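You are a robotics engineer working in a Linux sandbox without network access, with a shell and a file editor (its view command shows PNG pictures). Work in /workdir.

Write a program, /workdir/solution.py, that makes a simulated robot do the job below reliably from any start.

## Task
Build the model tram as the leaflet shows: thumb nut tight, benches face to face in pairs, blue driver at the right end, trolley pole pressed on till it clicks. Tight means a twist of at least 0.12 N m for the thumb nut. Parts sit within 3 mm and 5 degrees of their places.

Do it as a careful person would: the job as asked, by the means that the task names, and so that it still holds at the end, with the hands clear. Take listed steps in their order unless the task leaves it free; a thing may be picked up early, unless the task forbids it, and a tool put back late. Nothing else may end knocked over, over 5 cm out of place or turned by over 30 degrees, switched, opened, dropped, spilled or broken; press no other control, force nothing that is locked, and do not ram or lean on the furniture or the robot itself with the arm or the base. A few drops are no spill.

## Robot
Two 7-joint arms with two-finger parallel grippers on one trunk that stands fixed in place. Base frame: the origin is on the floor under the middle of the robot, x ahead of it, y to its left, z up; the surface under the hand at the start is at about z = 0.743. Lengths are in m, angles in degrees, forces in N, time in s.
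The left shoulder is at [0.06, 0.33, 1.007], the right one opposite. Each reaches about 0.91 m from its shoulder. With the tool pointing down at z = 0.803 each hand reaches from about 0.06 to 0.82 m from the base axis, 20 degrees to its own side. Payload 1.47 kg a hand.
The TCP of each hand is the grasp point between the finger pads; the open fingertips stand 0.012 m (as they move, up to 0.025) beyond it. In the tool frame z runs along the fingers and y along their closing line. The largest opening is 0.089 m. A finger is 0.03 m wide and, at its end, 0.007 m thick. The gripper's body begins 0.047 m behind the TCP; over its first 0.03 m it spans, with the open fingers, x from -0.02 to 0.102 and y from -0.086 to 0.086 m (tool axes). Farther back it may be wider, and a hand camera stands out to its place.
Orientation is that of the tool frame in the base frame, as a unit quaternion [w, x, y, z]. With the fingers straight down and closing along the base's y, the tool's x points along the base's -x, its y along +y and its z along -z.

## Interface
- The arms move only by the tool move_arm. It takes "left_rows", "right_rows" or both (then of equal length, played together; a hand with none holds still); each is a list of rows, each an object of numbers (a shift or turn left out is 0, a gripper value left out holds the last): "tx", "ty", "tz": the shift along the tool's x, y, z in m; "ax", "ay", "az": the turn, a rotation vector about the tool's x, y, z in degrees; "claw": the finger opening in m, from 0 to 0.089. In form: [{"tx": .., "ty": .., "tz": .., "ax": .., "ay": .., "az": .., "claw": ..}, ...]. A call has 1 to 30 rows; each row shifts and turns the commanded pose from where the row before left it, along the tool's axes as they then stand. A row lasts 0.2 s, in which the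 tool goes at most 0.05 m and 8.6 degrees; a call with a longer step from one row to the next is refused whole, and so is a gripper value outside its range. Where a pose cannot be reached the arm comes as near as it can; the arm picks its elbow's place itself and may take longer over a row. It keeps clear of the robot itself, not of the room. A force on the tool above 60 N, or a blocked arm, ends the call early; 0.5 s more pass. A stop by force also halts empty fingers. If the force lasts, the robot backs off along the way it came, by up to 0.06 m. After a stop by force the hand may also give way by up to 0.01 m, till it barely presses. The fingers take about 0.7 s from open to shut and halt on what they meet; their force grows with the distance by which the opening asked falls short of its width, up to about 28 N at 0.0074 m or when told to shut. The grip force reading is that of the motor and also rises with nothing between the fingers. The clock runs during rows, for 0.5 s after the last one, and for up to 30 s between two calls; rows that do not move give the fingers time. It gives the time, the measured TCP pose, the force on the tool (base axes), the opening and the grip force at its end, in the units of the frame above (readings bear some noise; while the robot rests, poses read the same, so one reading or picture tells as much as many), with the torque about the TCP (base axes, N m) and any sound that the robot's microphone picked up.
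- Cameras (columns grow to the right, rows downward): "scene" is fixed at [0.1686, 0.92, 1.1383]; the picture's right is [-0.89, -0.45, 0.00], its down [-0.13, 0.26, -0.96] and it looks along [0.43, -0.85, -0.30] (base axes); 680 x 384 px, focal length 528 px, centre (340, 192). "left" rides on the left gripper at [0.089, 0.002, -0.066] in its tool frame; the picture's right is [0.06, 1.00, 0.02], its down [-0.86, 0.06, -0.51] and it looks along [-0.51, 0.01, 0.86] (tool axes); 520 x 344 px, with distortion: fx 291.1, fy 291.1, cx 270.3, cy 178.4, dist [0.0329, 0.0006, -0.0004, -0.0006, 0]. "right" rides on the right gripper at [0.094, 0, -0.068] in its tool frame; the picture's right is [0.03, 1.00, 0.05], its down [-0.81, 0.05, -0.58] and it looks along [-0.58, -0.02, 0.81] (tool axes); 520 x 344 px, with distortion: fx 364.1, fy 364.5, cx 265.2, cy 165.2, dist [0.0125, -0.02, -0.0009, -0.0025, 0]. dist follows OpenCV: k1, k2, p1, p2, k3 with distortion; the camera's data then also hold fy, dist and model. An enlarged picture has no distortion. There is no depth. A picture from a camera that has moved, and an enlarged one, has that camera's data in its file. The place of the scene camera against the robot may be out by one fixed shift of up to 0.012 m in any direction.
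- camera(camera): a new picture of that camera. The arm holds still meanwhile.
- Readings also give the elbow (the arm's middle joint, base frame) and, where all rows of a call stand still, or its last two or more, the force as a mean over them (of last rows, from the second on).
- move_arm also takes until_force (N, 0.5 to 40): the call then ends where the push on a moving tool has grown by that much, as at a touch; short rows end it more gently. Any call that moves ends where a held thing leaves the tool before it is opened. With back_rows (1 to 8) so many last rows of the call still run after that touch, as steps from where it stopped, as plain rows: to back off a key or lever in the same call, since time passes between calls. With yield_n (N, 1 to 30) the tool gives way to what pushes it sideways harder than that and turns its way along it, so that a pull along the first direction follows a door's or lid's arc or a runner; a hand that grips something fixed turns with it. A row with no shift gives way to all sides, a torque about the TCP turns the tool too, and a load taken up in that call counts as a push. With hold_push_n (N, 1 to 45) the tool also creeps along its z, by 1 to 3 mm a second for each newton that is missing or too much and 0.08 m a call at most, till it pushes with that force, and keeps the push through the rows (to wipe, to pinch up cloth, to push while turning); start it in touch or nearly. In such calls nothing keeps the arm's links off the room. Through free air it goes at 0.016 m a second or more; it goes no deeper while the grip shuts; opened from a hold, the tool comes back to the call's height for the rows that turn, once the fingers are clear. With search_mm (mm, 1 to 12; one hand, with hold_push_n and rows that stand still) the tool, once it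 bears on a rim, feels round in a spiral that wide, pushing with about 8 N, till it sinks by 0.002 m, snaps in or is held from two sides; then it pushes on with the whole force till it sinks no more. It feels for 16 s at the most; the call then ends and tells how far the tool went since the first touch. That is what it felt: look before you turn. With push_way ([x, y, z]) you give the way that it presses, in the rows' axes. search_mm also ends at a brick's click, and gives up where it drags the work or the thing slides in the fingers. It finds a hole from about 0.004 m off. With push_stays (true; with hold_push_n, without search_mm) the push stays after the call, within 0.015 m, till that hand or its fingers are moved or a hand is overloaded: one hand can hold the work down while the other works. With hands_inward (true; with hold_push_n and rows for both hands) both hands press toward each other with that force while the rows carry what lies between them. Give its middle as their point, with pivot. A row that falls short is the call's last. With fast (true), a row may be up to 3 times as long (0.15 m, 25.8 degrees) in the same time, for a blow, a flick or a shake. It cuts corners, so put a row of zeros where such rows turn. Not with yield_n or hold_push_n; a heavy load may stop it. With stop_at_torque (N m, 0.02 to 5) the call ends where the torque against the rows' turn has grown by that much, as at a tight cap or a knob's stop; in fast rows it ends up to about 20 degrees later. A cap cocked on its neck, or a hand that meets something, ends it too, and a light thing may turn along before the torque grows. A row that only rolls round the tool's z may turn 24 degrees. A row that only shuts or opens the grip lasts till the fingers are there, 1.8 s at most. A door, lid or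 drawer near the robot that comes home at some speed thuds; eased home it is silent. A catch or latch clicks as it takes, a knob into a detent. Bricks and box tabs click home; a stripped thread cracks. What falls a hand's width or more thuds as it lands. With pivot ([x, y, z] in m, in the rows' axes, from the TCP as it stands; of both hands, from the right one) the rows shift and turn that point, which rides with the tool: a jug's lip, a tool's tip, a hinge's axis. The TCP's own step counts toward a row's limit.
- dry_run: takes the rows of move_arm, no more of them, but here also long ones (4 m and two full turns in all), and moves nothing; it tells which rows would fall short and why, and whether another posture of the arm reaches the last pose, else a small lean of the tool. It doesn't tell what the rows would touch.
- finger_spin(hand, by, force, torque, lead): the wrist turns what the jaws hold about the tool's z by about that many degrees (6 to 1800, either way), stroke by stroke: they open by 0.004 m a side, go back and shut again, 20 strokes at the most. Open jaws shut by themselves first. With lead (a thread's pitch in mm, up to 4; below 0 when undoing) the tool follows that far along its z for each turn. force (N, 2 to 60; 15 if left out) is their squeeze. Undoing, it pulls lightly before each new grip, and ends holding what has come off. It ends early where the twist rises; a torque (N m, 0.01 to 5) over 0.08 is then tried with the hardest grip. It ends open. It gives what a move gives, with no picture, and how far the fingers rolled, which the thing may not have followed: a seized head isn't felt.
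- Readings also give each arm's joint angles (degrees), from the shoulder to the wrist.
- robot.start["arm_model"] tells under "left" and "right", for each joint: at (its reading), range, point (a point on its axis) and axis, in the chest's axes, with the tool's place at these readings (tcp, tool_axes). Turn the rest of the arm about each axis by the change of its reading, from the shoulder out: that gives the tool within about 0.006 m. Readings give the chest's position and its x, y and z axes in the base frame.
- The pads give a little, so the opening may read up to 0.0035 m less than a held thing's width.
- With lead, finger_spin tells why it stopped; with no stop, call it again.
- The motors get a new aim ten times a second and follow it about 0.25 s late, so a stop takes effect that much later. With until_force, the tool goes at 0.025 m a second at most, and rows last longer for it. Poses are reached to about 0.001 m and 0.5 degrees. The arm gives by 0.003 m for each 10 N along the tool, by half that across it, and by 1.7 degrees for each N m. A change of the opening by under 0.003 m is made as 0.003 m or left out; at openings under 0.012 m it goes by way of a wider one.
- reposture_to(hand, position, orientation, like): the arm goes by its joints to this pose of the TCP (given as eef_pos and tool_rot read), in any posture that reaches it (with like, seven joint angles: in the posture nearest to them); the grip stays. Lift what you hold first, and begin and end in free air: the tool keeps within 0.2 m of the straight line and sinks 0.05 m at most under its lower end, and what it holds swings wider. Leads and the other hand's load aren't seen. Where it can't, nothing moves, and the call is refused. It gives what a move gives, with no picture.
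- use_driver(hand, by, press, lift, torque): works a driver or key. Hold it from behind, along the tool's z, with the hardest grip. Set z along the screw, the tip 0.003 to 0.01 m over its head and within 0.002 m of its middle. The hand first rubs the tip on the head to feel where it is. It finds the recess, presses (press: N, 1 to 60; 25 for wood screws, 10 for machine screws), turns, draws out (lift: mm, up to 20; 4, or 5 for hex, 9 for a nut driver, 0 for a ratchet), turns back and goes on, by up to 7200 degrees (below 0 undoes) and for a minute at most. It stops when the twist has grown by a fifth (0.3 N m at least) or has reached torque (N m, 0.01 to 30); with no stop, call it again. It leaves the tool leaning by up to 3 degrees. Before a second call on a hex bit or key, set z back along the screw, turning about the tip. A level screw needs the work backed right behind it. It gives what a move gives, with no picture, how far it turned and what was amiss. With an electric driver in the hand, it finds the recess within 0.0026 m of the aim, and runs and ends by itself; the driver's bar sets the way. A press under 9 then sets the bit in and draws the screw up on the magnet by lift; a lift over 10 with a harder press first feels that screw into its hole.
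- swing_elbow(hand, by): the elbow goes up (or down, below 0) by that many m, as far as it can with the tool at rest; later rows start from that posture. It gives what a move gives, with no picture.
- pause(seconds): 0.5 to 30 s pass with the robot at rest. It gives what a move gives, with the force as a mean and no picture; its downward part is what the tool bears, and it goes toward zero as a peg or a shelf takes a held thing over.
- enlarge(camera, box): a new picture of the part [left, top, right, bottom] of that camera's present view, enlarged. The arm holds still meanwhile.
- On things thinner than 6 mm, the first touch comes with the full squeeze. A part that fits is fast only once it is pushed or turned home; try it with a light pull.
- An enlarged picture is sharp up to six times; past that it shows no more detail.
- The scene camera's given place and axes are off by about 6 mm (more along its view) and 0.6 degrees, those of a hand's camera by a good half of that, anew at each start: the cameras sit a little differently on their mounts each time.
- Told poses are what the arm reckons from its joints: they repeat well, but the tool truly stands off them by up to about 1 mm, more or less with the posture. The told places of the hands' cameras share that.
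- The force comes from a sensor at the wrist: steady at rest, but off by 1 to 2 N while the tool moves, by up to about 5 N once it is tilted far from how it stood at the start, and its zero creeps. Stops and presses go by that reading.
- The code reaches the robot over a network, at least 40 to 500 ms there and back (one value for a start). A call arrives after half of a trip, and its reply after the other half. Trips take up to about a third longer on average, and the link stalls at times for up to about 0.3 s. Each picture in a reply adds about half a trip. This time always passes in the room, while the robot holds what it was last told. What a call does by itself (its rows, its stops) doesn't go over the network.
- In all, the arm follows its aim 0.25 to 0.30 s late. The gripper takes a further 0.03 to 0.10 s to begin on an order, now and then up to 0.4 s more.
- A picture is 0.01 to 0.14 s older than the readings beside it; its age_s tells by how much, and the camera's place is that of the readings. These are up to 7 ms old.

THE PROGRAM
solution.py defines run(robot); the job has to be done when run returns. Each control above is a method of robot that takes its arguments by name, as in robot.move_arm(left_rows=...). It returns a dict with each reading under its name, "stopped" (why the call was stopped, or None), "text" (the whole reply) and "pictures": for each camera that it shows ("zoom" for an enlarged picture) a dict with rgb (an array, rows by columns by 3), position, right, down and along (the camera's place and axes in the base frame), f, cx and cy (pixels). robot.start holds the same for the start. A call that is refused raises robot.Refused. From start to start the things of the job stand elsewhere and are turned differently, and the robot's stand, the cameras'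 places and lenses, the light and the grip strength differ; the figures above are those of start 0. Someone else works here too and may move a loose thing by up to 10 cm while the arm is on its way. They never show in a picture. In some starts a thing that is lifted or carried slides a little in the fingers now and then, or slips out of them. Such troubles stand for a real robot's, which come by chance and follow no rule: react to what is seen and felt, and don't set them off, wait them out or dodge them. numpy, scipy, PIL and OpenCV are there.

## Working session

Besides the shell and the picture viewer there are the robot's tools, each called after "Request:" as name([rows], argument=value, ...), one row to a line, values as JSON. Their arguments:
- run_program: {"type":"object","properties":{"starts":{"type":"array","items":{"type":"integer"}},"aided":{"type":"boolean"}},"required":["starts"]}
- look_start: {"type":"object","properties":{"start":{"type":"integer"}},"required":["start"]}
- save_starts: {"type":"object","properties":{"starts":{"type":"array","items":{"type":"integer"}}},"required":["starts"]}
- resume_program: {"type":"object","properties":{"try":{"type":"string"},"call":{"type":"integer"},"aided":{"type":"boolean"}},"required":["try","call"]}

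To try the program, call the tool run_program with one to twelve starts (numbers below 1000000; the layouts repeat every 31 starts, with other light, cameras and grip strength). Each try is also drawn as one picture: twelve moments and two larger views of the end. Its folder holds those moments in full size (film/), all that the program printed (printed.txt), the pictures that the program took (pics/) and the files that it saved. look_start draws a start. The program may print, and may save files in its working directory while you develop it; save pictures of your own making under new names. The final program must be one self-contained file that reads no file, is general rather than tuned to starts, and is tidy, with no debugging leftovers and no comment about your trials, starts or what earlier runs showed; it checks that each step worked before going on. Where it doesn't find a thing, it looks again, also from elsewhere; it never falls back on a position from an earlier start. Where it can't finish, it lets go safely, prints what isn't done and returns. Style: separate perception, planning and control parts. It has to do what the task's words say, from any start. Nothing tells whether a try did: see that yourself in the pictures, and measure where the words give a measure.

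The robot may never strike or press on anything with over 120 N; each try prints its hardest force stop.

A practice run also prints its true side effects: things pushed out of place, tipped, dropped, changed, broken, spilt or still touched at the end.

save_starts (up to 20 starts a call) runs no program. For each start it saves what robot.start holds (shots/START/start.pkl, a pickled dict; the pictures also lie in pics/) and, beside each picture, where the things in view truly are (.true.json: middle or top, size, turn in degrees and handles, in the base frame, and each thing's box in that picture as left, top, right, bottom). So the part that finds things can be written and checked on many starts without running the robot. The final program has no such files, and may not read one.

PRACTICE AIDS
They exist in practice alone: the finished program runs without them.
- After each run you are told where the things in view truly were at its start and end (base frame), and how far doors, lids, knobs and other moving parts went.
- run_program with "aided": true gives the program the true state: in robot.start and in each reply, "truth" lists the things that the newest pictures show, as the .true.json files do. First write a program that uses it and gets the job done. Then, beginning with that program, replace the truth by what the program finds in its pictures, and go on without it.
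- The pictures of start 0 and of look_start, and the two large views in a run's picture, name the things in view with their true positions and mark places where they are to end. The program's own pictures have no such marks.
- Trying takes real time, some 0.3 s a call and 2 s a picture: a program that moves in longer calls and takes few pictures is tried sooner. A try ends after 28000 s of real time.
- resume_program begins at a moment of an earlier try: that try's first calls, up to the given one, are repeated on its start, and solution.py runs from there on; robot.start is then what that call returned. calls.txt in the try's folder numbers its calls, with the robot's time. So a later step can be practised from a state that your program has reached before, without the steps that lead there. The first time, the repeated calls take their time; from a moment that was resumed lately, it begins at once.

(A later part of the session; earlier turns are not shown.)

```bash
cd /workdir && cat src/b_kit.py
```

```text
# ======================================================================================
# The kit: what the things look like, where they can be held, and where they belong
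# ======================================================================================

COLOURS = {
    'table': (67, 85, 66), 'red': (115, 40, 37), 'blue': (33, 49, 90), 'brown': (70, 42, 26),
    'yellow': (125, 86, 13), 'cream': (170, 162, 140), 'brass': (90, 65, 10), 'wood': (140, 108, 72),
    'black': (36, 36, 34), 'grey': (89, 90, 90), 'steel': (105, 105, 98), 'cobble': (100, 94, 85),
    'kerb': (46, 43, 38), 'white': (150, 146, 135), 'skin': (115, 90, 62), 'finger': (30, 29, 25),
    'stripe': (75, 48, 22),
}
PAINT = {name: number for number, name in enumerate(COLOURS)}
ENDS = (-1, 1)
ALONG_X, ALONG_Y = turn((0, 90, 0)), turn((-90, 0, 0))


def plinth_solids():
    solids = [block(260, 110, (0, 11.99), 'kerb'), block(260, 110, (11.97, 12), 'cobble'),
              block(60, (-55.4, -54), (1.5, 10), 'brass'), block(26, 20, (12, 40), 'black'),
              lathe([(6, 40), (6, 62.5), (4, 64)], 'steel')]
    for y in (-15, 15):
        solids.append(block(260, 2.6, (12, 15), 'kerb', (0, y)))
        for x, way in itertools.product((-32, 32), ENDS):
            solids.append(Solid([(x + way * dx, y + dy, z) for dy in (-3, 3) for dx, z in
                                 ((5.2, 15), (5.2, 16.5), (11, 22.5), (14, 22.5), (14, 15))], 'black'))
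    return solids


def wheelset_solids():
    solids = [rod(21.8, (12.5, 17.5), 'black', sides=20), rod(21.8, (-17.5, -12.5), 'black', sides=20),
              rod(12, 25, 'grey'), rod(4, 52, 'steel')]
    return [solid.moved(ALONG_Y) for solid in solids]


def truck_solids():
    solids = [block(108, 50, (16, 20), 'black'), rod(6.8, (16, 20))]
    for end in ENDS:
        solids += [block(108, 5.3, (0, 16), 'black', (0, end * 22.35)), rod(6, (20, 24.5), 'black', (end * 39, 0)),
                   lathe([(6, 24.5), (4, 26)], 'steel', (end * 39, 0))]
    return solids


def floor_solids():
    solids = [block(220, 58, (0, 3), 'red'), block(220, 58, (3, 8), 'wood'), rod(6.6, (0, 8))]
    for end in ENDS:
        solids += [block(16.8, 24.8, (3, 8), at=(end * 24, 0)), block(16.8, 24.8, (3, 8), at=(end * 54, 0)),
                   rod(12.8, (3, 8), at=(end * 74, 0)), block(22.7, 48.7, (3, 8), at=(end * 95, 0)),
                   block(132.7, 10.7, (3, 8), at=(0, end * 21)), rod(6.6, (0, 8), at=(end * 39, 0))]
    return solids


def nut_solids():
    return [rod(12, (0, 4), 'brass'), rod(20.76, (4, 13), 'brass', sides=12).moved(turn(Z * 15)), rod(6.6, (0, 13))]


def bench_solids():
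    return [block(15.7, 23.8, (0.8, 12.7), 'brown'), block((-7.8, -4.3), 23.7, (12.7, 28.4), 'brown'),
            block((-4.3, 7.7), 22.9, (12.7, 14.6), 'red'), block(12, 20, (0, 0.8), 'brown')]


def figure_solids(paint):
    return [lathe([(12, 0), (12, 22.3), (5.4, 27.3)], paint), lathe([(11.9, 35.6), (9.2, 39)], paint),
            lathe([(5.2, 27.3), (9, 29.9), (10.4, 32.5), (9, 35.6)], 'skin')]


def side_solids():
    wall = (-3, 1)
    return [block(132, 10, (0, 4.8), 'yellow'), block(132, wall, (4.8, 26.5), 'yellow'),
            block(132, wall, (48, 56), 'cream'), block(132, (-3.4, -2), (22.5, 26.3), 'stripe'),
            *[block(4.8, wall, (26.5, 48), 'cream', (post * 21.2, 0)) for post in range(-3, 4)]]


def cab_solids():
    front = (7, 11)
    solids = [block(22, 48, (0, 4), 'yellow'), block(front, 48, (0, 26.5), 'yellow'),
              block(front, 48, (48, 56), 'cream'), block((11, 11.4), 48, (22, 25.5), 'stripe'),
              rod(9, (11, 12.5), 'brass').moved(shift(z=15) @ ALONG_X)]
    for end in ENDS:
        wall = (0, end * 22)
        solids += [block(22, 4, (0, 26.5), 'yellow', wall), block(22, 4, (48, 56), 'cream', wall),
                   block(front, 4, (26.5, 48), 'cream', wall), block((-11, -7), 4, (26.5, 48), 'cream', wall),
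                   block(front, 4, (26.5, 48), 'cream', (0, end * 8))]
    return solids


def roof_solids():
    plug = np.vstack([block(198, 33.7, (0, 6)).points, block(202.7, 38.3, (2.6, 6)).points])
    return [Solid(plug, 'grey'), block(224, 55.8, (6, 13), 'grey'), block(135, 29, (13, 20.6), 'cream'),
            block(139, 32.3, (20.6, 22.6), 'grey'), lathe([(5.7, 22.6), (5.7, 29.5), (3.8, 31)], 'brass'),
            *[block(12.6, 26.5, (8, 13), at=(end * 94, 0)) for end in ENDS]]


def box_solids():
    return [block(11.9, 25.8, (0, 16.2), 'red'), block(12.1, 20.2, (5.4, 14.5), 'white')]


POLE_ROD = shift(z=13.25) @ turn((0, -61.2, 0))


def pole_solids():
    return [lathe([(24, 0.1), (24, 11.3), (23.2, 13), (5, 15)], 'black', sides=24),
            rod(2.1, (3, 69.1), 'brass', sides=12).moved(POLE_ROD),
            rod(5.9, 2.2, 'brass', sides=12).moved(POLE_ROD @ shift(z=69.1) @ ALONG_Y)]


RACK_SLOTS = [shift(0, end * 22, 4) for end in ENDS]


def rack_solids():
    return [block(150, 76, (0, 9), 'wood'), *[block(132.6, 10.6, (0, 5)).moved(slot) for slot in RACK_SLOTS]]


def leaflet_shape(ys):
    """The sloping leaflet as a flight of steps; its lower edge runs along y."""
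    return Shape([block((x, 210), ys, (0, 1.7 * (x + 10)), 'white') for x in range(0, 170, 10)])


def finger_solids():
    """One finger and its links; the origin is at the tip of its pad, z runs toward the tip."""
    links = np.vstack([block(28, (2, 16), (-40, -34)).points, block(28, (-8, 54), (-75, -62)).points])
    return [block(29, (0, 2), (-36, -0.5), 'finger'), block(31, (2, 7.1), (-37, 0), 'finger'),
            block(16, (7.1, 14), (-45, -8.2), 'finger'), Solid(links, 'finger')]


SHAPES = {kind: Shape(solids) for kind, solids in {
    'plinth': plinth_solids(), 'wheelset': wheelset_solids(), 'truck': truck_solids(), 'floor': floor_solids(),
    'nut': nut_solids(), 'bench': bench_solids(), 'driver': figure_solids('blue'),
    'passenger': figure_solids('red'), 'side': side_solids(), 'cab': cab_solids(), 'roof': roof_solids(),
    'box': box_solids(), 'pole': pole_solids(), 'rack': rack_solids(),
    'tray': [block(81, 54, (0, 6), 'wood')], 'peg': [block(40, 44, (0, 7.6), 'wood'), rod(5.6, (7.6, 14.5), 'wood')],
    'finger': finger_solids(),
}.items()}


def stocked_rack(*ways):
    """The rack with a side in each slot for which a turn is given."""
    sides = [Body('side', slot @ turn(Z * way)) for slot, way in zip(RACK_SLOTS, ways) if way is not None]
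    return Assembly([Body('rack', np.eye(4)), *sides])


def scaled(shape, scale):
    return Shape([solid.moved(np.diag([scale, scale, 1, 1])) for solid in shape.solids])


SHAPES['full rack'] = stocked_rack(0, 180)
VARIANTS = {
    'full rack': [stocked_rack(*ways) for ways in itertools.product((0, 180), repeat=2)],
    'rack': [stocked_rack(*ways) for ways in itertools.product((0, 180, None), repeat=2) if None in ways],
    **{kind: [scaled(SHAPES[kind], scale) for scale in (0.88, 0.94, 1, 1.06, 1.12)] for kind in ('tray', 'peg')},
}
COUNTS = {'plinth': 1, 'floor': 1, 'roof': 1, 'side': 2, 'rack': 1, 'full rack': 1, 'truck': 1, 'tray': 1, 'cab': 2,
          'peg': 1, 'wheelset': 2, 'pole': 1, 'bench': 4, 'box': 2, 'nut': 1, 'driver': 1, 'passenger': 1}
FIXTURES = ('leaflet', 'rack', 'tray', 'peg', 'stray')
FIGURES = ('driver', 'passenger')
ROUND = ('nut', *FIGURES)
ONE_WAY = ('bench', 'side', 'cab', 'pole')
LYING_UPS = {
    'truck': [-Z, Y], 'floor': [-Z, Y], 'roof': [-Z, Y], 'nut': [X, -Z], 'driver': [X, -Z], 'passenger': [X, -Z],
    'bench': [X, -X, Y, -Y, unit(np.array([-15.5, 0, -12]))], 'cab': [X, -X, Y, -Y, -Z], 'box': [X, Y, -Z],
    'side': [unit(Y + 0.04 * Z), unit(-Y + 0.07 * Z)], 'pole': [Z],
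}


def ups(kind, toppled=True):
    """The directions of a thing that may point up while it rests; the usual ones come first."""
    usual = [unit(np.array([0.17, end, 0.02])) for end in ENDS] if kind == 'pole' else [Z]
    return usual + (LYING_UPS.get(kind, []) if toppled else [])


def resting(kind, up, yaw, spot):
    """The pose of a thing that rests with its middle over a spot."""
    shape, pose = SHAPES[kind], turn(Z * yaw) @ turn(swing(up, Z))
    return shift(*(spot - np.r_[apply(pose, shape.middle)[:2], apply(pose, shape.hull)[:, 2].min()])) @ pose


def likenesses(kind):
    """The turns that leave a part as it is."""
    if kind in ROUND:
        return [turn(Z * angle) for angle in range(0, 360, 30)]
    if kind == 'wheelset':
        return [turn(Z * end) @ turn(Y * roll) for end in (0, 180) for roll in range(0, 360, 15)]
    return [np.eye(4)] if kind in ONE_WAY else [np.eye(4), turn(Z * 180)]


def sits_at(body, place):
    """Whether a part is well within the allowed distance and angle of a place."""
    miss = gap(inv(place) @ body.pose, np.eye(4), body.shape.middle)
    counted = (1, 1, 0) if body.kind in ROUND else (1, 0, 1) if body.kind == 'wheelset' else (1, 1, 1)
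    return norm(miss[:3]) < 2.5 and norm(miss[3:] * counted) < 4


# Where a face tells a thing's front from its back: the marked strip and a plain one, as (xs, y, zs).
MARKS = {
    'plinth': ((np.linspace(-26, 26, 27), -55, (4, 6, 8)), (np.r_[-100:-40:4, 40:100:4], -55, (4, 6, 8))),
    'side': ((np.linspace(-55, 55, 40), -3, (23.7, 24.7)), (np.linspace(-55, 55, 40), -3, (15, 18))),
}
ABOUT_FACE = {'plinth': turn(Z * 180), 'side': shift(y=-2) @ turn(Z * 180)}

# Where fingers can take a part: the point between the pads, their closing line, and the width there.
AROUND = [apply(turn(Z * angle), Y) for angle in range(0, 180, 30)]
PINCHES = {
    'plinth': [((0, 0, 33), Y, 20), ((0, 0, 33), X, 26)],
    'wheelset': [((0, 0, 0), Y, 52), ((0, 15, 0), X, 21.8), ((0, -15, 0), X, 21.8)],
    'truck': [((0, 0, 13), Y, 50)],
    'floor': [((x, 0, 4.5), Y, 58) for x in (0, -45, 45)],
    'nut': [((0, 0, 8.5), axis, 20.3) for axis in AROUND],
    'bench': [((-3, 0, 13), Y, 24), ((0, 0, 9), X, 16)],
    'driver': [((0, 0, 17), axis, 12) for axis in AROUND],
    'passenger': [((0, 0, 17), axis, 12) for axis in AROUND],
    'side': [((0, -1, 47), Y, 4), *[((x, -1, 28), Z, 56) for x in (0, -42, 42)]],
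    'cab': [((0, 0, 21), Y, 48), ((0, 0, 48), Y, 48), *[((0, y, z), X, 22) for y in (-19, 19) for z in (21, 48)]],
    'roof': [*[((x, 0, 9), Y, 56) for x in (0, -40, 40, -80, 80)], *[((0, 0, 28.3), axis, 6) for axis in AROUND]],
    'box': [((0, 0, 10), Y, 26), ((0, 0, 10), X, 12)],
    'pole': [(apply(POLE_ROD, Z * along), POLE_ROD[:3, 0], 2.3) for along in (28, 40, 47)],
}

# The grip from above with which a part is built in: where the fingertips end, and the width along y.
SEATING_GRIPS = {
    'wheelset': ((0, 0, -7), 52), 'truck': ((0, 0, 6), 50), 'floor': ((0, 0, 1.3), 58), 'nut': ((0, 0, 4.5), 20.3),
    'bench': ((0, 0, 7.5), 24), 'driver': ((7.5, 0, 12), 12), 'passenger': ((7.5, 0, 12), 12),
    'side': ((0, -1, 35), 4), 'cab': ((0, 0, 22), 48), 'roof': ((0, 0, 4), 56), 'box': ((0, 0, 7.5), 26),
    'pole': ((5, 0, 3), 24),
}

# How high above its seat a part stays till it is turned or pressed home.
LOOSE_HEIGHTS = {'nut': 6.2, 'pole': 1.5}


def is_grip_usable(kind, slip):
    """Whether the fingers still clear a part's neighbours after it slid by a step, in the tool's axes."""
    return abs(slip[0]) < (3.5 if kind in ROUND else 7) and slip[2] > -2 and abs(slip[4]) < 10


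def either_way(*edges):
    return list(itertools.product(*[[(edge, slant), (-edge, slant)] for edge, slant in edges]))


# A foot enters its pocket aslant. Each way of entry lists the edges that lead, in their order, with their slants.
ENTRIES = {
    'bench': either_way((12 * Y, 7), (8 * X, 10)), 'side': either_way((66 * X, 1.5), (-5 * Y, 12)),
    'cab': either_way((24 * Y, 3.5), (11 * X, 8)), 'box': either_way((13 * Y, 6.5), (6 * X, 13)),
    **dict.fromkeys(FIGURES, [((6 * X, 14),), *either_way((6 * Y, 14))]),
}


def slanted(entry, offsets=(0, 0), shares=(1, 1)):
    """A part's pose against its seat, with each leading edge moved outward and dipped by a share of its slant."""
    pose, corner = np.eye(4), np.zeros(3)
    for (edge, slant), offset, share in zip(entry, offsets, shares):
        pose = shift(*offset * unit(edge)) @ pose @ turn(np.cross(Z, unit(edge)) * slant * share)
        corner = corner + edge
    return shift(*corner) @ pose @ shift(*-corner)


@dataclass(eq=False)
class Seat:
    """Where a part belongs: its pose on an earlier part, and how far it slides down into it."""
    name: str
    kind: str
    base: str
    pose: np.ndarray
    depth: float


def facing(x, y, z, way):
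    return shift(x, y, z) @ turn(Z * (0 if way > 0 else 180))


# The leaflet's steps in their order; x runs to the right for one who reads the plinth's nameplate.
SEATS = [
    Seat('left wheelset', 'wheelset', 'plinth', shift(-32, 0, 26), 9),
    Seat('right wheelset', 'wheelset', 'plinth', shift(32, 0, 26), 9),
    Seat('truck', 'truck', 'plinth', shift(z=24), 24),
    Seat('floor', 'floor', 'truck', shift(z=20), 20),
    Seat('thumb nut', 'nut', 'floor', shift(z=8), 12),
    *[Seat(f'bench {number}', 'bench', 'floor', facing(x, 0, 3, way), 5)
      for number, (x, way) in enumerate(((-54, 1), (-24, -1), (24, 1), (54, -1)), 1)],
    Seat('driver', 'driver', 'floor', facing(74, 0, 3, 1), 5),
    Seat('passenger', 'passenger', 'floor', facing(-74, 0, 3, -1), 5),
    Seat('near side', 'side', 'floor', facing(0, -21, 3, 1), 5),
    Seat('far side', 'side', 'floor', facing(0, 21, 3, -1), 5),
    Seat('right cab', 'cab', 'floor', facing(95, 0, 3, 1), 5),
    Seat('left cab', 'cab', 'floor', facing(-95, 0, 3, -1), 5),
    Seat('roof', 'roof', 'floor', shift(z=53), 6),
    Seat('right destination box', 'box', 'roof', shift(94, 0, 8), 5),
    Seat('left destination box', 'box', 'roof', shift(-94, 0, 8), 5),
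    Seat('trolley pole', 'pole', 'roof', shift(z=22.6), 8.4),
]
```

```bash
cd /workdir && cat src/c_fit.py
```

```text
# ======================================================================================
# Perception: fitting known shapes to the edges in pictures
# ======================================================================================

def tint(rgb):
    """Two colour ratios that shading leaves alone and a colour cast only shifts."""
    r, g, b = np.moveaxis(np.log(np.asarray(rgb, np.float32) + 10), -1, 0)
    return np.stack([r - g, (r + g) / 2 - b], -1)


def lightness(rgb):
    return np.log(np.asarray(rgb, np.float32).mean(-1) + 10)


TINTS, LIGHTNESSES = tint(list(COLOURS.values())), lightness(list(COLOURS.values()))

# How far a fit may shift a body along and turn it about three axes.
ANY_POSE = np.array([20, 20, 20, 30, 30, 30.0])
AT_ANY_LEVEL = np.array([20, 20, 10, 0.01, 0.01, 30])
RESTING = np.array([20, 20, 0.15, 0.01, 0.01, 30])
LYING = np.array([20, 20, 1, 4, 4, 30.0])
SEATED = np.array([1, 1, 0.4, 0.01, 0.01, 1])
NUDGED = np.array([5, 5, 0.4, 0.01, 0.01, 2])
LET_GO = np.array([2, 2, 0.7, 2, 2, 4])
UNMOVED = np.array([0.5, 0.5, 0.15, 0.01, 0.01, 0.15])
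IN_FINGERS = np.array([1.5, 0.4, 0.2, 0.2, 0.6, 0.3])
HANDED_OVER = np.array([2, 0.4, 2, 1, 1.5, 1.5])
SLIDING = np.array([10, 0.5, 10, 0.5, 15, 0.5])


def table_colour(image):
    """The colour of the greenest wide area in a picture."""
    smooth = cv2.blur(image, (9, 9))
    r, g, b = np.moveaxis(np.log(smooth + 4), -1, 0)
    greenness = np.minimum(g - r, g - b)
    return np.median(smooth[greenness > np.percentile(greenness, 95) - 0.08], 0)


class View:
    """A picture without distortion, its camera's pose, the fingers in it, and the table's colour."""

    def __init__(self, picture, pose, fingers=(), green=None):
        self.rgb, self.pose, self.fingers = picture['rgb'], pose, list(fingers)
        self.f, self.centre = picture['f'], np.array([picture['cx'], picture['cy']]) - 0.5
        self.size = np.array(self.rgb.shape[1::-1])
        self.soft = cv2.GaussianBlur(self.rgb.astype(np.float32), (0, 0), 0.7)
        self.green = table_colour(self.soft) if green is None else green

    @property
    def eye(self):
        return self.pose[:3, 3]

    def project(self, points):
        local = apply(inv(self.pose), points)
        return local[..., :2] / np.maximum(local[..., 2:], 1) * self.f + self.centre

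    def rays(self, pixels):
        flat = (np.asarray(pixels) - self.centre) / self.f
        return unit(np.concatenate([flat, np.ones_like(flat[..., :1])], -1) @ self.pose[:3, :3].T)

    def on_level(self, pixels, z):
        rays = self.rays(pixels)
        return self.eye + rays * (z - self.eye[2]) / np.minimum(rays[..., 2:], -1e-3)

    def shows(self, pixels, margin=0):
        return ((pixels >= margin) & (pixels <= self.size - 1 - margin)).all(-1)

    def sample(self, pixels, image=None):
        pixels = np.asarray(pixels, np.float32)
        return cv2.remap(self.soft if image is None else image, pixels[..., 0], pixels[..., 1],
                         cv2.INTER_LINEAR, borderMode=cv2.BORDER_REPLICATE)

    def pixel_size(self, point):
        return (point - self.eye) @ self.pose[:3, 2] / self.f


class Trace:
    """Points on a body's visible edges, and the picture's edges found across each of them."""

    def __init__(self, view, body, others, reach, count=500):
        self.view, self.pixel = view, max(view.pixel_size(body.middle), 0.02)
        self._pick_points(body, count)
        self._keep_visible(body, others)
        self.reach = int(np.clip(reach / self.pixel, 4, 70))
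        if len(self.points):
            self._find_edges()

    def _keep(self, good):
        for name in ('points', 'pixels', 'across', 'source'):
            setattr(self, name, getattr(self, name)[good])

    def _pick_points(self, body, count):
        view, shape = self.view, body.shape
        edges = shape.outline(apply(inv(body.pose), view.eye))
        ends = view.project(apply(body.pose, shape.vertices[edges]))
        length = np.minimum(norm(ends[:, 1] - ends[:, 0]), 1500)
        total = np.cumsum(length)
        marks = np.arange(1, total[-1], np.clip(total[-1] / (3 * count), 2, 12))
        edge = np.searchsorted(total, marks)
        share = (1 - (total[edge] - marks) / length[edge])[:, None]
        self.source = np.c_[edges[edge], share]
        self.points = shape.vertices[edges[edge, 0]] * (1 - share) + shape.vertices[edges[edge, 1]] * share
        self.pixels = view.project(apply(body.pose, self.points))
        self.across = unit(ends[edge, 1] - ends[edge, 0])[:, ::-1] * (1, -1)
        self._keep(view.shows(self.pixels, 3))

    def _keep_visible(self, body, others):
        view, count = self.view, len(self.points)
        aside = self.across * np.clip(0.25 / self.pixel, 1, 2.5)
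        rays = view.rays(np.vstack([self.pixels - aside, self.pixels + aside]))
        depth, normal, paint, owner = (a.reshape(2, count, *a.shape[1:])
                                       for a in cast([body, *others, *view.fingers], view.eye, rays))
        behind = depth - norm(apply(body.pose, self.points) - view.eye)
        slack = 1.2 + 2 * self.pixel
        seen = ((np.abs(behind) < slack) & (owner == 0)).any(0) & ((behind > -slack) | (owner == 0)).all(0)
        seen &= behind.max(0) > -slack / 2
        painted = paint[0] != paint[1]
        good = seen & (painted | ((normal[0] * normal[1]).sum(1) < 0.8) | (np.ptp(depth, axis=0) > 4))
        self.contrast = (TINTS[paint[1]] - TINTS[paint[0]])[good]
        self.weight = np.where(painted, 1.0, 0.5)[good]
        self._keep(good)

    def _find_edges(self):
        steps = np.arange(-self.reach - 2, self.reach + 3)
        line = self.pixels[:, None] + steps[:, None] * self.across[:, None]
        along = (self.across[:, ::-1] * (1, -1))[:, None]
        colour = np.mean([self.view.sample(line + k * along) for k in (-2, -1, 0, 1, 2)], 0)
        rise = norm(colour[:, 2:] - colour[:, :-2])
        before, here, after = rise[:, :-2], rise[:, 1:-1], rise[:, 2:]
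        hue, light = tint(colour), lightness(colour)
        miss = norm(hue[:, 4:] - hue[:, :-4] - 0.85 * self.contrast[:, None])
        leeway = 0.2 + 0.35 * norm(self.contrast)[:, None] + 0.4 * np.abs(light[:, 4:] - light[:, :-4])
        agrees = np.exp(-0.5 * (miss / leeway) ** 2)
        clear = (here / (3 + 0.06 * colour[:, 2:-2].mean(2))) ** 2
        score = clear / (1 + clear) * (0.1 + 0.9 * agrees) * ((here > before) & (here >= after))
        place = steps[2:-2] + np.clip((after - before) / np.maximum(4 * here - 2 * before - 2 * after, 1e-6), -.5, .5)
        best = np.argsort(-score, 1)[:, :6]
        self.score, self.offset = np.take_along_axis(score, best, 1), np.take_along_axis(place, best, 1)

    def travel(self, pose):
        """How many pixels each point has moved across its edge with the body at a pose."""
        return ((self.view.project(apply(pose, self.points)) - self.pixels) * self.across).sum(1)

    def slopes(self, pose, about):
        """Each point's travel for a unit step of the body, in each of its six freedoms."""
        points = apply(pose, self.points)
        local = apply(inv(self.view.pose), points)
        pull = np.c_[self.across, -(self.across * local[:, :2]).sum(1) / local[:, 2]] * (self.view.f / local[:, 2:])
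        pull = pull @ self.view.pose[:3, :3].T
        return np.c_[pull, np.radians(np.cross(points - about, pull))]

    def match(self, pose, blur):
        """For each point, the way to the edges near it and how much they count."""
        way = self.offset - self.travel(pose)[:, None]
        near = self.score * np.exp(-0.5 * (way / blur) ** 2)
        total = near.sum(1)
        sharp = near ** 2
        return (sharp * way).sum(1) / (sharp.sum(1) + 1e-12), self.weight * total / (total + 0.25)

    def support(self, pose):
        way = self.offset - self.travel(pose)[:, None]
        blur = max(1.2, 0.25 / self.pixel)
        return (np.minimum(1, self.score * 1.6) * np.exp(-0.5 * (way / blur) ** 2)).max(1)


class Fit:
    """A body's pose as fitted to views; quality is the share of its edges that were found."""

    def __init__(self, body, views, others=(), freedom=RESTING, reach=4.0, axes=np.eye(3)):
        self.body, self.views, self.others = body.at(body.pose), views, others
        self.start, self.axes = body.pose, np.kron(np.eye(2), axes)
        self.freedom = np.asarray(freedom, float)
        self.stiffness = self.axes @ np.diag(self.freedom ** -2) @ self.axes.T
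        self.quality, self.count, self.knowledge = 0.0, 0, self.stiffness
        while self._trace(reach):
            if reach > 1.0:
                self._sweep(reach)
            self._settle(reach)
            if reach <= 1.0:
                self._judge()
                break
            reach = max(1.0, reach / 3)

    @property
    def pose(self):
        return self.body.pose

    def _trace(self, reach):
        traces = [Trace(view, self.body, self.others, 1.3 * reach) for view in self.views]
        self.traces = [t for t in traces if len(t.points) >= 12]
        return bool(self.traces)

    def _sweep(self, reach):
        """Tries many small steps at once and takes the one that lays most edges on edges."""
        limit = np.minimum(2 * self.freedom, np.repeat([reach, min(15, np.degrees(reach / self.body.shape.radius))], 3))
        slopes = [t.slopes(self.pose, self.body.middle) @ self.axes for t in self.traces]
        draws = np.random.default_rng(0).uniform(-1, 1, (1200, 6)) * limit
        draws[0] = 0
        best = np.zeros(6)
        for scale in (1, 0.3):
            steps = np.clip(best + draws * scale, -limit, limit)
            total = np.zeros(len(steps))
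            for t, slope in zip(self.traces, slopes):
                some = np.arange(0, len(slope), 1 + len(slope) // 300)
                blur = max(1.0, 0.2 * scale * reach / t.pixel)
                grid = np.arange(-t.reach - 1, t.reach + 2)
                field = (t.score[some, :, None] * np.exp(-0.5 * ((t.offset[some, :, None] - grid) / blur) ** 2)).max(1)
                field[:, [0, -1]] = 0
                cell = np.clip(np.rint(slope[some] @ steps.T).astype(int) + t.reach + 1, 0, len(grid) - 1)
                total += t.weight[some] @ np.take_along_axis(field, cell, 1) / t.weight[some].sum()
            best = steps[np.argmax(total - 0.004 * ((steps / limit) ** 2).sum(1))]
        self.body.pose = nudge(self.pose, self.axes @ best, self.body.middle)

    def _settle(self, reach):
        for share in (0.3, 0.25, 0.2, 0.15, 0.15, 0.12, 0.12, 0.12):
            middle = self.body.middle
            matrix = self.stiffness.copy()
            pull = -self.stiffness @ gap(self.pose, self.start, self.body.shape.middle)
            for t in self.traces:
                way, weight = t.match(self.pose, max(1.0, share * min(reach, 3) / t.pixel, 0.2 / t.pixel))
                slope = t.slopes(self.pose, middle)
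                weight = weight * min(1, 60 / len(way)) / max(0.7, 0.12 / t.pixel) ** 2
                matrix += slope.T @ (slope * weight[:, None])
                pull += slope.T @ (way * weight)
            self.body.pose = nudge(self.pose, np.linalg.solve(matrix, pull), middle)
            self.knowledge = matrix

    def _judge(self):
        found = sum(t.weight @ t.support(self.pose) for t in self.traces)
        self.quality = found / sum(t.weight.sum() for t in self.traces)
        self.count = sum(len(t.points) for t in self.traces)


def calibrate(fits):
    """The correction to a camera's told place, and the true pose of the flat thing that it saw in fits."""
    middle = fits[0].body.shape.middle
    rough = shift(*fits[0].pose[:3, 3]) @ turn(Z * heading(fits[0].pose[:3, 0]))
    arm_error = np.diag(np.repeat([0.3, 0.08], 3) ** 2)
    weights = [np.linalg.inv(np.linalg.cholesky(np.linalg.inv(fit.knowledge) + arm_error)) for fit in fits]

    def unpack(p):
        return shift(*p[:3]) @ turn(p[3:6]), nudge(rough, np.r_[p[6:9], 0, 0, p[9]])

    def misses(p):
        correction, pose = unpack(p)
        seeming = [fit.views[0].pose @ inv(correction) @ inv(fit.views[0].pose) @ pose for fit in fits]
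        return np.concatenate([p[:3] / 4, p[3:6] / 0.6,
                               *[w @ gap(s, fit.pose, middle) for w, s, fit in zip(weights, seeming, fits)]])

    plain = least_squares(misses, np.zeros(10)).x
    return unpack(least_squares(misses, plain, loss='soft_l1', f_scale=2).x)
```

```bash
cd /workdir && cat src/d_detect.py
```

```text
# ======================================================================================
# Perception: recognising the things in a picture
# ======================================================================================

def grown(mask, pixels):
    return cv2.dilate(mask.astype(np.uint8), np.ones((2 * pixels + 1,) * 2, np.uint8)) > 0


def pixel_grid(low, high, cell):
    return np.stack(np.meshgrid(*[np.arange(a, b + cell, cell) for a, b in zip(low, high)]), -1)


class Sketch:
    """A coarse drawing of the paints that a body would show in a view, and a ring around them."""

    def __init__(self, view, body, others=(), cells=36):
        corners = view.project(body.hull).clip(-2000, 2500)
        self.cell = max(1.0, 2 * body.shape.radius / max(view.pixel_size(body.middle), 0.02) / cells)
        self.grid = pixel_grid(corners.min(0) - 3 * self.cell, corners.max(0) + 3 * self.cell, self.cell)
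        _, _, paint, owner = cast([body, *others], view.eye, view.rays(self.grid.reshape(-1, 2)))
        self.paint, owner = paint.reshape(self.grid.shape[:2]), owner.reshape(self.grid.shape[:2])
        self.inside = owner == 0
        self.ring = grown(self.inside, 3) & ~grown(self.inside, 1)


class Evidence:
    """How well each paint would explain each pixel of a view, beside what is known to be there."""
    WARMER = np.float32([0.6, 0.15, -0.79])

    def __init__(self, view, known):
        self.view = view
        self.match = self._match_paints()
        self.table = cv2.morphologyEx((self.match[0] > 0.5).astype(np.uint8), cv2.MORPH_OPEN, np.ones((5, 5), np.uint8))
        self.within, self.open = np.zeros_like(self.table), np.ones_like(self.table)
        ground = [np.argwhere(self.table)[:, ::-1]]
        ground += [view.project(body.hull) for body in known if body.kind == 'plinth']
        if sum(map(len, ground)):
            cv2.fillConvexPoly(self.within, cv2.convexHull(np.vstack(ground).clip(-5000, 5000).astype(np.int32)), 1)
        for finger in view.fingers:
            for solid in finger.shape.solids:
                corners = view.project(apply(finger.pose, solid.points)).clip(-5000, 5000)
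                cv2.fillConvexPoly(self.open, cv2.convexHull(corners.astype(np.int32)), 0)
        self.open = ~grown(self.open == 0, int(view.f / 50))
        self.explain(known)

    def _match_paints(self):
        rgb = cv2.GaussianBlur(self.view.soft, (0, 0), min(1.5, self.view.f / 1200))
        rgb *= (COLOURS['table'] / self.view.green).astype(np.float32)
        green = np.float32(COLOURS['table'])
        share = rgb @ green / (green @ green)
        cast_off = rgb - share[..., None] * green
        off_green = norm(cast_off - 0.65 * dot(cast_off, self.WARMER) * self.WARMER) / (1.2 + 0.045 * norm(rgb))
        if (off_green < 0.6).mean() > 0.05:
            exposure = np.clip(np.median(share[off_green < 0.6]), 0.5, 2)
            rgb, share = rgb / exposure, share / exposure
        hue, light = tint(rgb), lightness(rgb)
        match = [1 / (1 + off_green ** 6 + (share / 1.9) ** 12 + (0.33 / (share + 0.01)) ** 8)]
        lit_table = match[0] / (1 + (0.55 / (share + 0.01)) ** 10)
        for paint_hue, paint_light in zip(TINTS[1:], LIGHTNESSES[1:]):
            depth = np.clip(hue @ paint_hue / (paint_hue @ paint_hue + 1e-6), 0.5, 1.4)
            miss = norm((hue - depth[..., None] * paint_hue) / (0.17 + np.array([0.12, 0.33]) * norm(paint_hue))) ** 2
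            lighter = light - paint_light
            miss += (lighter / np.where(lighter > 0, 0.55, 0.95)) ** 2
            match.append((1 - lit_table) / (1 + (miss / 2) ** 2))
        return np.array(match, np.float32)

    def explain(self, known):
        """Works out which pixels the table and the known bodies leave unexplained."""
        view, self.known = self.view, known
        grid = pixel_grid((0, 0), view.size, 3)
        _, _, paint, owner = cast(self.known, view.eye, view.rays(grid.reshape(-1, 2)))
        rows, columns = ((np.arange(n) + 1) // 3 for n in view.size[::-1])
        paint, owner = (a.reshape(grid.shape[:2])[rows][:, columns] for a in (paint, owner))
        slack = int(np.clip(view.f / 250, 2, 8))
        self.explained = np.max([self.match[p] * grown(paint == p, slack) for p in np.unique(paint)], 0)
        self.covered = grown(owner >= 0, slack)
        self.explained[self.covered] = np.maximum(np.minimum(1, 2.5 * self.explained), self.match[0])[self.covered]
        printed = [number for number, body in enumerate(self.known) if body.kind == 'leaflet']
        self.explained[grown(np.isin(owner, printed), 3 * slack)] = 1
        self.strange = (1 - self.explained) * self.open
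        seeming = 0.4 * (1 - self.match[0]) + 0.6 * self.match
        self.gain = (seeming * self.strange + (1.4 * self.match - 1) * self.explained * ~self.covered) * self.open

    def blobs(self):
        """The pixels of each unexplained patch on the table, the largest first."""
        mask = self.within & (self.strange > 0.5)
        mask = cv2.morphologyEx(mask.astype(np.uint8), cv2.MORPH_CLOSE, np.ones((3, 3), np.uint8))
        labels = cv2.connectedComponents(mask)[1]
        stout = labels[~grown(mask == 0, int(np.clip(self.view.f / 200, 2, 12)))]
        return sorted((np.argwhere(labels == k)[:, ::-1] for k in np.unique(stout)), key=len, reverse=True)

    def main_blobs(self):
        """The blobs that show whole, or in the middle of the picture."""
        return [blob for blob in self.blobs() if self.wholeness(blob) > 0.9 or self.view.shows(blob, self.view.size / 3).any()]

    def sharpness(self, blob):
        """The share of a blob's free border that is a sharp edge; it is small for a shadow."""
        mask, light = self.mask(blob), np.log(cv2.GaussianBlur(self.view.soft, (0, 0), 1) + 10)
        edges = grown(np.hypot(*[norm(slope) for slope in np.gradient(light, axis=(0, 1))]) > 0.085, 3)
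        border = grown(mask, 1) & (mask == 0) & ~grown(self.covered, 4)
        return (edges & border).sum() / (border.sum() + 10)

    def mask(self, blob):
        mask = np.zeros_like(self.strange)
        mask[blob[:, 1], blob[:, 0]] = 1
        return mask

    def wholeness(self, blob):
        """The share of a blob's border that is not cut off by a finger or by the edge of picture or table."""
        mask = np.pad(self.mask(blob), 3)
        return np.pad(self.within & self.open, 3)[grown(mask, 3) & ~grown(mask, 2)].mean()

    def is_worth_a_look(self, blob, spot):
        """Whether a blob is whole, of a part's size at least, and still unexplained."""
        area = self.strange[blob[:, 1], blob[:, 0]].sum()
        return area > 0.4 * len(blob) and area * self.view.pixel_size(spot) ** 2 > 60 and self.wholeness(blob) > 0.8

    def denies(self, body):
        """Whether a body should show, but does not."""
        score, shown = self.rate(body)
        return shown > 0.9 and score < (-0.7 if body.kind == 'stray' else 0.3)

    def levels(self, blob, table_level):
        """The heights of the level surfaces that lie behind a blob."""
        rays = self.view.rays(blob[::1 + len(blob) // 300])
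        depth, normal, _, owner = cast(self.known, self.view.eye, rays)
        heights = np.where(owner < 0, table_level, self.view.eye[2] + depth * rays[:, 2])[normal[:, 2] > 0.99]
        values, counts = np.unique(heights.round(1), return_counts=True)
        return [values[k] for k in np.argsort(-counts)[:3] if counts[k] > 0.1 * len(heights)] or [table_level]

    def _cells(self, image, grid, cell):
        image = cv2.blur(image, (int(cell) | 1,) * 2)
        return self.view.sample(grid, image) * self.view.shows(grid)

    def slide(self, body, blob, cache):
        """The body slid along its level to where it best explains a blob, and its score there."""
        view, sketch = self.view, Sketch(self.view, body)
        key = round(sketch.cell, 1)
        if key not in cache:
            grid = pixel_grid(blob.min(0) - 44 * sketch.cell, blob.max(0) + 44 * sketch.cell, sketch.cell)
            cache[key] = grid, *(self._cells(image, grid, sketch.cell) for image in (self.mask(blob), self.strange)), {}
        grid, own, strange, gains = cache[key]

        def summed(image, mask):
            return cv2.matchTemplate(image, mask.astype(np.float32), cv2.TM_CCORR)

        area = max(sketch.inside.sum(), 1)
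        score = -0.4 * summed(strange, sketch.ring) / max(sketch.ring.sum(), 1)
        for paint in np.unique(sketch.paint[sketch.inside]):
            if paint not in gains:
                gains[paint] = self._cells(self.gain[paint], grid, sketch.cell)
            score += summed(gains[paint], sketch.inside & (sketch.paint == paint)) / area
        covered = summed(own, sketch.inside)
        score = np.where(covered < 0.1 * area, -1, score + 0.4 * covered / max(own.sum(), 1))
        row, column = np.unravel_index(score.argmax(), score.shape)
        middle = view.on_level(view.project(body.middle) + grid[row, column] - sketch.grid[0, 0], body.middle[2])
        return score.max(), body.at(shift(*(middle - body.middle)) @ body.pose)

    def beside(self, body):
        return [other for other in self.known if not body.is_same(other)]

    def rate(self, body):
        """How well a body's paints match what shows of it, and which share of it shows."""
        sketch = Sketch(self.view, body, self.beside(body), 64)
        pixels = np.clip(np.rint(sketch.grid).astype(int), 0, self.view.size - 1)
        at = pixels[..., 1], pixels[..., 0]
        shown = self.view.shows(sketch.grid) & self.open[at]
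        inside, ring = sketch.inside & shown, sketch.ring & shown
        if not inside.any():
            return 0.0, 0.0
        match = self.match[(sketch.paint, *at)]
        agree = 0.4 + 0.6 * match - 1.4 * self.match[0][at] * (1 - match)
        score = agree[inside].mean() - 0.4 * self.strange[at][ring].sum() / max(ring.sum(), 1)
        return score, inside.sum() / Sketch(self.view, body, (), 64).inside.sum()


def coverage(view, body, blob):
    """The share of a blob that lies within a body's outline."""
    mask = np.zeros(view.size[::-1], np.uint8)
    cv2.fillConvexPoly(mask, cv2.convexHull(view.project(body.hull).clip(-5000, 5000).astype(np.int32)), 1)
    return mask[blob[:, 1], blob[:, 0]].mean()


class Sighting:
    """A guess at a body, fitted to a view and judged by its edges and its paints."""

    def __init__(self, evidence, body, freedom=None, reach=None):
        view = evidence.view
        if freedom is None:
            freedom = RESTING if body.pose[2, 2] > 0.999 else LYING
        self.fit = Fit(body, [view], evidence.beside(body), freedom, reach or max(3.0, 0.08 * body.shape.radius))
        self.body = self.fit.body
        self.paints, self.shown = evidence.rate(self.body)
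        self.score = (self.paints + self.fit.quality) / 2
        self.is_sound = self.shown > 0.5 and self.score > (0.5 if body.kind in VARIANTS else 0.62)


def guesses(evidence, blob, kinds, levels, toppled):
    """Resting bodies that may explain a blob, with their scores, the best first."""
    view, cache, found = evidence.view, {}, []
    for kind in kinds:
        for up in ups(kind, kind == toppled):
            full = 30 if kind in ROUND and abs(up[2]) == 1 else 180 if kind not in ONE_WAY and abs(up[2]) == 1 else 360
            for level in levels:
                height = Body(kind, resting(kind, up, 0, Z * level)).middle[2]
                spot = np.r_[view.on_level(blob.mean(0), height)[:2], level]
                sketch = Sketch(view, Body(kind, resting(kind, up, 45, spot)))
                if sketch.inside.sum() * sketch.cell ** 2 > 5 * len(blob):
                    continue

                def tried(yaw, spot):
                    return *evidence.slide(Body(kind, resting(kind, up, yaw, spot)), blob, cache), yaw

                coarse = [tried(yaw, spot) for yaw in range(0, full, 20)]
                peaks = [c for k, c in enumerate(coarse) if c[0] >= max(coarse[k - 1][0], coarse[(k + 1) % len(coarse)][0])]
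                for best in sorted(peaks, key=lambda c: -c[0])[:2]:
                    for step in (8, 3) if best[0] > 0.1 else ():
                        there = np.r_[best[1].middle[:2], level]
                        best = max((tried(best[2] + k * step, there) for k in (-1, 0, 1)), key=lambda c: c[0])
                    found.append(best[:2])
    return sorted(found, key=lambda guess: -guess[0])


def identify(evidence, blob, kinds, table_level, toppled):
    """The bodies that best explain a blob: one thing, or the rack with what stands in it."""
    def merit(sighting):
        return sighting.score + 0.25 * min(0.8, coverage(evidence.view, sighting.body, blob))

    sightings = []
    for _, guess in guesses(evidence, blob, kinds, evidence.levels(blob, table_level), toppled)[:6]:
        variants = [Sighting(evidence, Body(guess.kind, guess.pose, shape), reach=7) for shape in VARIANTS.get(guess.kind, ())]
        sightings += variants or [Sighting(evidence, guess)]
    best = max((sighting for sighting in sightings if sighting.is_sound), key=merit, default=None)
    return best.body.members() if best and merit(best) > 0.8 else []


def recognise(evidence, kinds, table_level, toppled):
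    """The bodies that a view leaves unexplained; each then counts as known in it."""
    found, barren = [], set()
    while len(found) < 8 and len(barren) < 5:
        blobs = [blob for blob in evidence.main_blobs() if tuple(blob[0]) not in barren]
        if not blobs:
            break
        bodies = identify(evidence, blobs[0], kinds, table_level, toppled)
        bodies = [body for body in bodies if not any(body.is_same(other) for other in evidence.known)]
        if not bodies:
            barren.add(tuple(blobs[0][0]))
            continue
        found += bodies
        evidence.explain(evidence.known + bodies)
    return found


def find_again(evidence, body):
    """The best sighting of a large body that may have been pushed away and turned."""
    tries = [(2, body)]
    for blob in evidence.blobs()[:2]:
        cache = {}
        tries += [evidence.slide(body.at(body.pose @ turn(Z * yaw)), blob, cache) for yaw in range(-60, 61, 4)]
    return max((Sighting(evidence, moved) for _, moved in sorted(tries, key=lambda t: -t[0])[:5]), key=lambda s: s.score)


def stray(view, blob, level):
    """A body that stands for a blob which is none of the known things."""
    centre, size, yaw = cv2.minAreaRect(view.on_level(blob, level)[:, :2].astype(np.float32))
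    shape = Shape([block(size[0] + 1, size[1] + 1, (0, min(60, 5 + 1.5 * min(size))), 'wood')])
    return Body('stray', shift(*centre, level) @ turn(Z * yaw), shape)


def mark_strength(view, body, others):
    """How much the marked strip of a body differs from the plain one; None where they do not show."""
    colours = []
    for xs, y, zs in MARKS[body.kind]:
        points = apply(body.pose, [(x, y, z) for x in xs for z in zs])
        pixels = view.project(points)
        depth = cast([body, *others, *view.fingers], view.eye, unit(points - view.eye))[0]
        seen = view.shows(pixels, 2) & (depth > norm(points - view.eye) - 2.5)
        if seen.sum() < 15:
            return None
        colours.append(view.sample(pixels[None, seen])[0].mean(0))
    return norm(tint(colours[0]) - tint(colours[1]))


def straight_edge(points):
    """The frame in the middle of the longest line of points across the robot's front."""
    def lined_up(yaw):
        local = apply(turn(Z * -yaw), points)
        depth = np.sort(local[:, 0])
        start = depth[np.argmax(np.searchsorted(depth, depth + 14) - np.arange(len(depth)))]
        return local[np.abs(local[:, 0] - start - 7) <= 7]

    yaw = max(np.arange(-50, 50, 0.5), key=lambda yaw: len(lined_up(yaw)) - lined_up(yaw)[:, 0].std() * 5)
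    return turn(Z * yaw) @ shift(*np.median(lined_up(yaw), 0))


class Table:
    """The table's height and outline, and the leaflet on it, as far as wide views have shown them."""

    def __init__(self, level):
        self.level, self.shots, self.leaflet = level, [], None
        self.frame, self.low, self.high = shift(250), np.array([0, -500]), np.array([600, 500])

    def add(self, evidence):
        bare = cv2.morphologyEx(evidence.table, cv2.MORPH_OPEN, np.ones((13, 13), np.uint8)) > 0
        border, rim = bare & grown(~np.pad(bare, 1), 1)[1:-1, 1:-1], bare & grown(~bare & evidence.open, 1)
        self.shots.append((evidence.view, evidence.table, {'border': border, 'rim': rim}))

    def _points(self, which):
        points = np.vstack([view.on_level(np.argwhere(masks[which])[:, ::-1], self.level) for view, _, masks in self.shots])
        points = points[norm(points[:, :2]) < 1500]
        return points[np.unique(np.rint(points / 5), axis=0, return_index=True)[1]]

    def _showed(self, points):
        """Whether the table's top showed at any point of each row of points."""
        return np.any([view.sample(view.project(points), bare) * view.shows(view.project(points))
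                       for view, bare, _ in self.shots], (0, 2))

    def outline(self):
        rim = self._points('rim')
        self.frame = straight_edge(rim[rim[:, 0] < 600])
        local = apply(inv(self.frame), self._points('border'))
        self.low, self.high = np.r_[0, local[:, 1].min()], local[:, :2].max(0)
        rim = rim[self.edge_gap(rim) > 60]
        before_leaflet = rim[~self._showed(rim[:, None] + np.outer(range(30, 180, 10), X))]
        self.leaflet = self._leaflet(straight_edge(before_leaflet)) if len(before_leaflet) > 30 else None

    def _leaflet(self, frame):
        """The leaflet with its lower edge in a frame; it reaches both ways to where the table showed."""
        ys = np.arange(-480, 481, 2)
        bare = ys[self._showed(apply(frame, [[(x, y, 0) for x in (20, 30, 40)] for y in ys]))]
        return Body('leaflet', frame, leaflet_shape((bare[bare < 0].max(initial=ys[0]), bare[bare > 0].min(initial=ys[-1]))))

    def wall_gap(self, points):
        """How far points are from the lines of the side and back edges, where walls may stand."""
        local = apply(inv(self.frame), points)
        return np.minimum((self.high - local[..., :2]).min(-1), local[..., 1] - self.low[1])

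    def edge_gap(self, points):
        return np.minimum(self.wall_gap(points), apply(inv(self.frame), points)[..., 0])
```

```bash
cd /workdir && cat src/e_reach.py
```

```text
# ======================================================================================
# Planning: what an arm reaches, and ways that keep the hand off things
# ======================================================================================

SIDES = {'left': 1, 'right': -1}
WIDEST = 88.5
DOWN = np.diag([1.0, -1.0, -1.0, 1.0])


def shoulder(side):
    return np.array([60.0, 330.0 * SIDES[side], 1007.0])


class Posture:
    """How an arm with its elbow up stands for each of an array of tool poses."""
    UPPER, FORE, FORE_KINK, OFFSET, HAND = 297.7, 351.2, np.radians(12.75), 76.0, 247.0

    def __init__(self, poses, side):
        along = poses[..., :3, 2]
        flange = poses[..., :3, 3] - self.HAND * along - shoulder(side)
        outward = unit(np.cross(along, np.cross(Z, flange)))
        for _ in range(6):
            wrist = flange - self.OFFSET * outward
            length = np.clip(norm(wrist), 100, self.UPPER + self.FORE - 0.01)[..., None]
            dip = np.arccos((length ** 2 + self.FORE ** 2 - self.UPPER ** 2) / (2 * length * self.FORE))
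            way, hinge = unit(wrist), unit(np.cross(Z, wrist))
            self.forearm = way * np.cos(dip + self.FORE_KINK) + np.cross(hinge, way) * np.sin(dip + self.FORE_KINK)
            axis = np.cross(self.forearm, along)
            sense = np.where(dot(axis, hinge) < -0.1, -1.0, 1.0)
            outward = unit(outward + 1.5 * unit(np.cross(along, axis * sense)))
        self.wrist, self.stretch = wrist + shoulder(side), norm(wrist)
        self.bend = (sense * np.degrees(np.arccos(np.clip(dot(self.forearm, along), -1, 1))))[..., 0]
        self.roll = np.degrees(np.arctan2(dot(poses[..., :3, 1], outward), dot(poses[..., :3, 0], outward)))[..., 0]

    @property
    def strain(self):
        """Zero in comfort, growing toward the arm's limits, and infinite past them."""
        def past(value, easy, limit):
            return np.maximum(0, (value - easy) / (limit - easy))

        shares = np.array([past(self.stretch, 615, 647), past(self.stretch, 260, 170),
                           past(np.abs(self.roll), 125, 165), past(self.bend, 125, 160)])
        return np.where(shares.max(0) < 1, 3 * (shares ** 2).sum(0) + 3 * np.minimum(1, past(self.bend, 22, 5)), np.inf)


def tip_length(opening):
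    """How far the fingertips stand beyond the TCP."""
    return np.sqrt(54.7 ** 2 - (opening / 2 - 9.4) ** 2) - 29.7


def fingers_at(tool, opening):
    return [Body('finger', tool @ turn((0, 0, angle)) @ shift(0, opening / 2, tip_length(opening)))
            for angle in (0, 180)]


def lean_and_yaw(pose, side, roll=None):
    """A tool's lean off the vertical, and its yaw counted on from the middle of the wrist's range."""
    lean = swing(-Z, pose[:3, 2])
    posture = Posture(pose, side)
    near = heading(posture.wrist - shoulder(side)) + (posture.roll if roll is None else roll)
    return np.r_[lean[:2], near + wrap(heading((turn(-lean) @ pose)[:3, 0]) - near)]


def sweep(start, goal, side, roll):
    """Poses on the straight line between two, turning the way that the wrist allows."""
    first, last = np.r_[start[:3, 3], lean_and_yaw(start, side, roll)], np.r_[goal[:3, 3], lean_and_yaw(goal, side)]
    count = int(max(norm((last - first)[:3]) / 40, norm((last - first)[3:]) / 8)) + 2
    return np.array([shift(*p[:3]) @ turn((*p[3:5], 0)) @ turn(Z * p[5]) @ DOWN
                     for p in np.linspace(first, last, count)])


class Hand:
    """The room that a gripper takes at an opening: as a shape, and as points on fingers, body and wrist."""
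    BODY = [block((-22, 30), 106, (-80, -47), 'white'), block(74, 106, (-150, -80), 'white'),
            block((-57, -31), 32, (-122, -80), 'finger'), block((73, 113), 40, (-102, -62), 'finger'),
            Solid([(x, y, z) for x, z in ((37, -120), (37, -140), (85, -90), (85, -105)) for y in (-9, 9)], 'finger')]
    WRIST = rod(96, (-295, -150), 'white', sides=8)

    def __init__(self, opening):
        pieces = [[solid.moved(finger.pose) for finger in fingers_at(np.eye(4), opening)]
                  for solid in SHAPES['finger'].solids]
        self.shape = Shape([*sum(pieces, []), *self.BODY, self.WRIST])
        self.fingers = np.vstack([solid.skin(4) for solid in sum(pieces[:3], [])])
        self.body = np.vstack([solid.skin(14) for solid in pieces[3] + self.BODY])
        self.wrist = self.WRIST.skin(30)


@functools.cache
def hand_at(opening):
    return Hand(min(opening, WIDEST))


def waiting_pose(table, side):
    """Where a hand waits while the other one works: as far out to its side as walls allow."""
    spots = [np.r_[apply(turn(Z * SIDES[side] * angle), X * 370)[:2] + shoulder(side)[:2], table.level + 230]
             for angle in range(55, -5, -5)]
    return shift(*next((spot for spot in spots if table.wall_gap(spot) > 110), spots[-1])) @ DOWN


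class Terrain:
    """The heights of the things on the table, each spread sideways by a few margins."""
    CELL, CORNER, CELLS = 2.0, np.array([0.0, -1000.0]), np.array([700, 1000])
    TALLEST_LOOSE = 60.0

    def __init__(self, table, bodies):
        self.table = table
        self.other_hand = {side: waiting_pose(table, other)[:2, 3] + (20, 0) for side, other in itertools.permutations(SIDES)}
        self.top = np.full(self.CELLS[::-1], table.level, np.float32)
        pieces = [apply(body.pose, solid.points) for body in bodies for solid in body.shape.solids if solid.paint]
        for points in sorted(pieces, key=lambda points: points[:, 2].max()):
            cv2.fillConvexPoly(self.top, cv2.convexHull(self.cells(points)), float(points[:, 2].max()))
        self.spread = {margin: cv2.dilate(self.top, np.ones((margin + 1,) * 2, np.uint8)) for margin in (2, 8, 22)}

    def cells(self, points):
        return np.clip(np.rint((points[..., :2] - self.CORNER) / self.CELL), 0, self.CELLS - 1).astype(np.int32)

    def above(self, points, margin):
        cells = self.cells(points)
        return (points[..., 2] - self.spread[margin][cells[..., 1], cells[..., 0]]).min(-1)

    def free_radius(self, points):
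        empty = cv2.distanceTransform((self.top < self.table.level + 1).astype(np.uint8), cv2.DIST_L2, 5)
        cells = self.cells(points)
        return np.minimum(self.CELL * empty[cells[..., 1], cells[..., 0]], self.table.edge_gap(points) - 25)

    def headroom(self, poses, opening, side, margins=(2, 8)):
        """How far tool poses could sink before hand or forearm meet something; far below zero where they cannot be."""
        below, beside = self._room(poses, opening, side, margins)
        return np.where(beside > 0, below, -1000)

    def _room(self, poses, opening, side, margins):
        """The room below hand and forearm, and beside them toward the walls and the other hand."""
        hand, posture = hand_at(round(opening)), Posture(poses, side)
        ring = np.array([(0, 0, -55), *[apply(turn(Z * angle), (55, 0, -35)) for angle in range(0, 360, 45)]])
        arm = np.concatenate([apply_each(poses, hand.wrist),
                              *[(posture.wrist - back * posture.forearm)[..., None, :] + ring for back in (0, 90, 180)]], -2)
        body = apply_each(poses, hand.body)
        below = np.min([self.above(apply_each(poses, hand.fingers), margins[0]),
                        self.above(body, margins[1]) - 5, self.above(arm, 22) - 10], 0)
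        beside = np.min([self.table.wall_gap(body).min(-1) + 10, self.table.wall_gap(arm).min(-1) - 15,
                         *[norm(points[..., :2] - self.other_hand[side]).min(-1) - 115 for points in (body, arm)]], 0)
        return below, beside

    def route(self, arm, goal):
        """Poses from an arm's present one to a goal that rise just enough to pass over things; None if there is no way."""
        poses, opening, load = sweep(arm.aim, goal, arm.side, arm.roll), arm.opening, arm.load
        room, beside = self._room(poses, opening, arm.side, (22, 22))
        lowest = apply_each(poses @ load.pose, load.shape.skin) if load else apply_each(poses, hand_at(round(opening)).fingers)
        if load:
            room = np.minimum(room, self.above(lowest, 22))
        if len(poses) > 2:
            room = np.minimum(room, lowest[..., 2].min(-1) - self.table.level - self.TALLEST_LOOSE)
        if room.min() < -250 or beside.min() < min(0, beside[0]) - 5:
            return None
        needed = maximum_filter1d(poses[:, 2, 3] - room + 14, 3)
        arch = np.minimum(np.maximum.accumulate(needed), np.maximum.accumulate(needed[::-1])[::-1])
        poses[:, 2, 3] = np.maximum(poses[:, 2, 3], arch)
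        posture = Posture(poses, arm.side)
        poses[:, :2, 3] -= unit((posture.wrist - shoulder(arm.side))[:, :2]) * np.maximum(0, posture.stretch - 644)[:, None]
        return [poses[0], *poses, poses[-1], goal]
```

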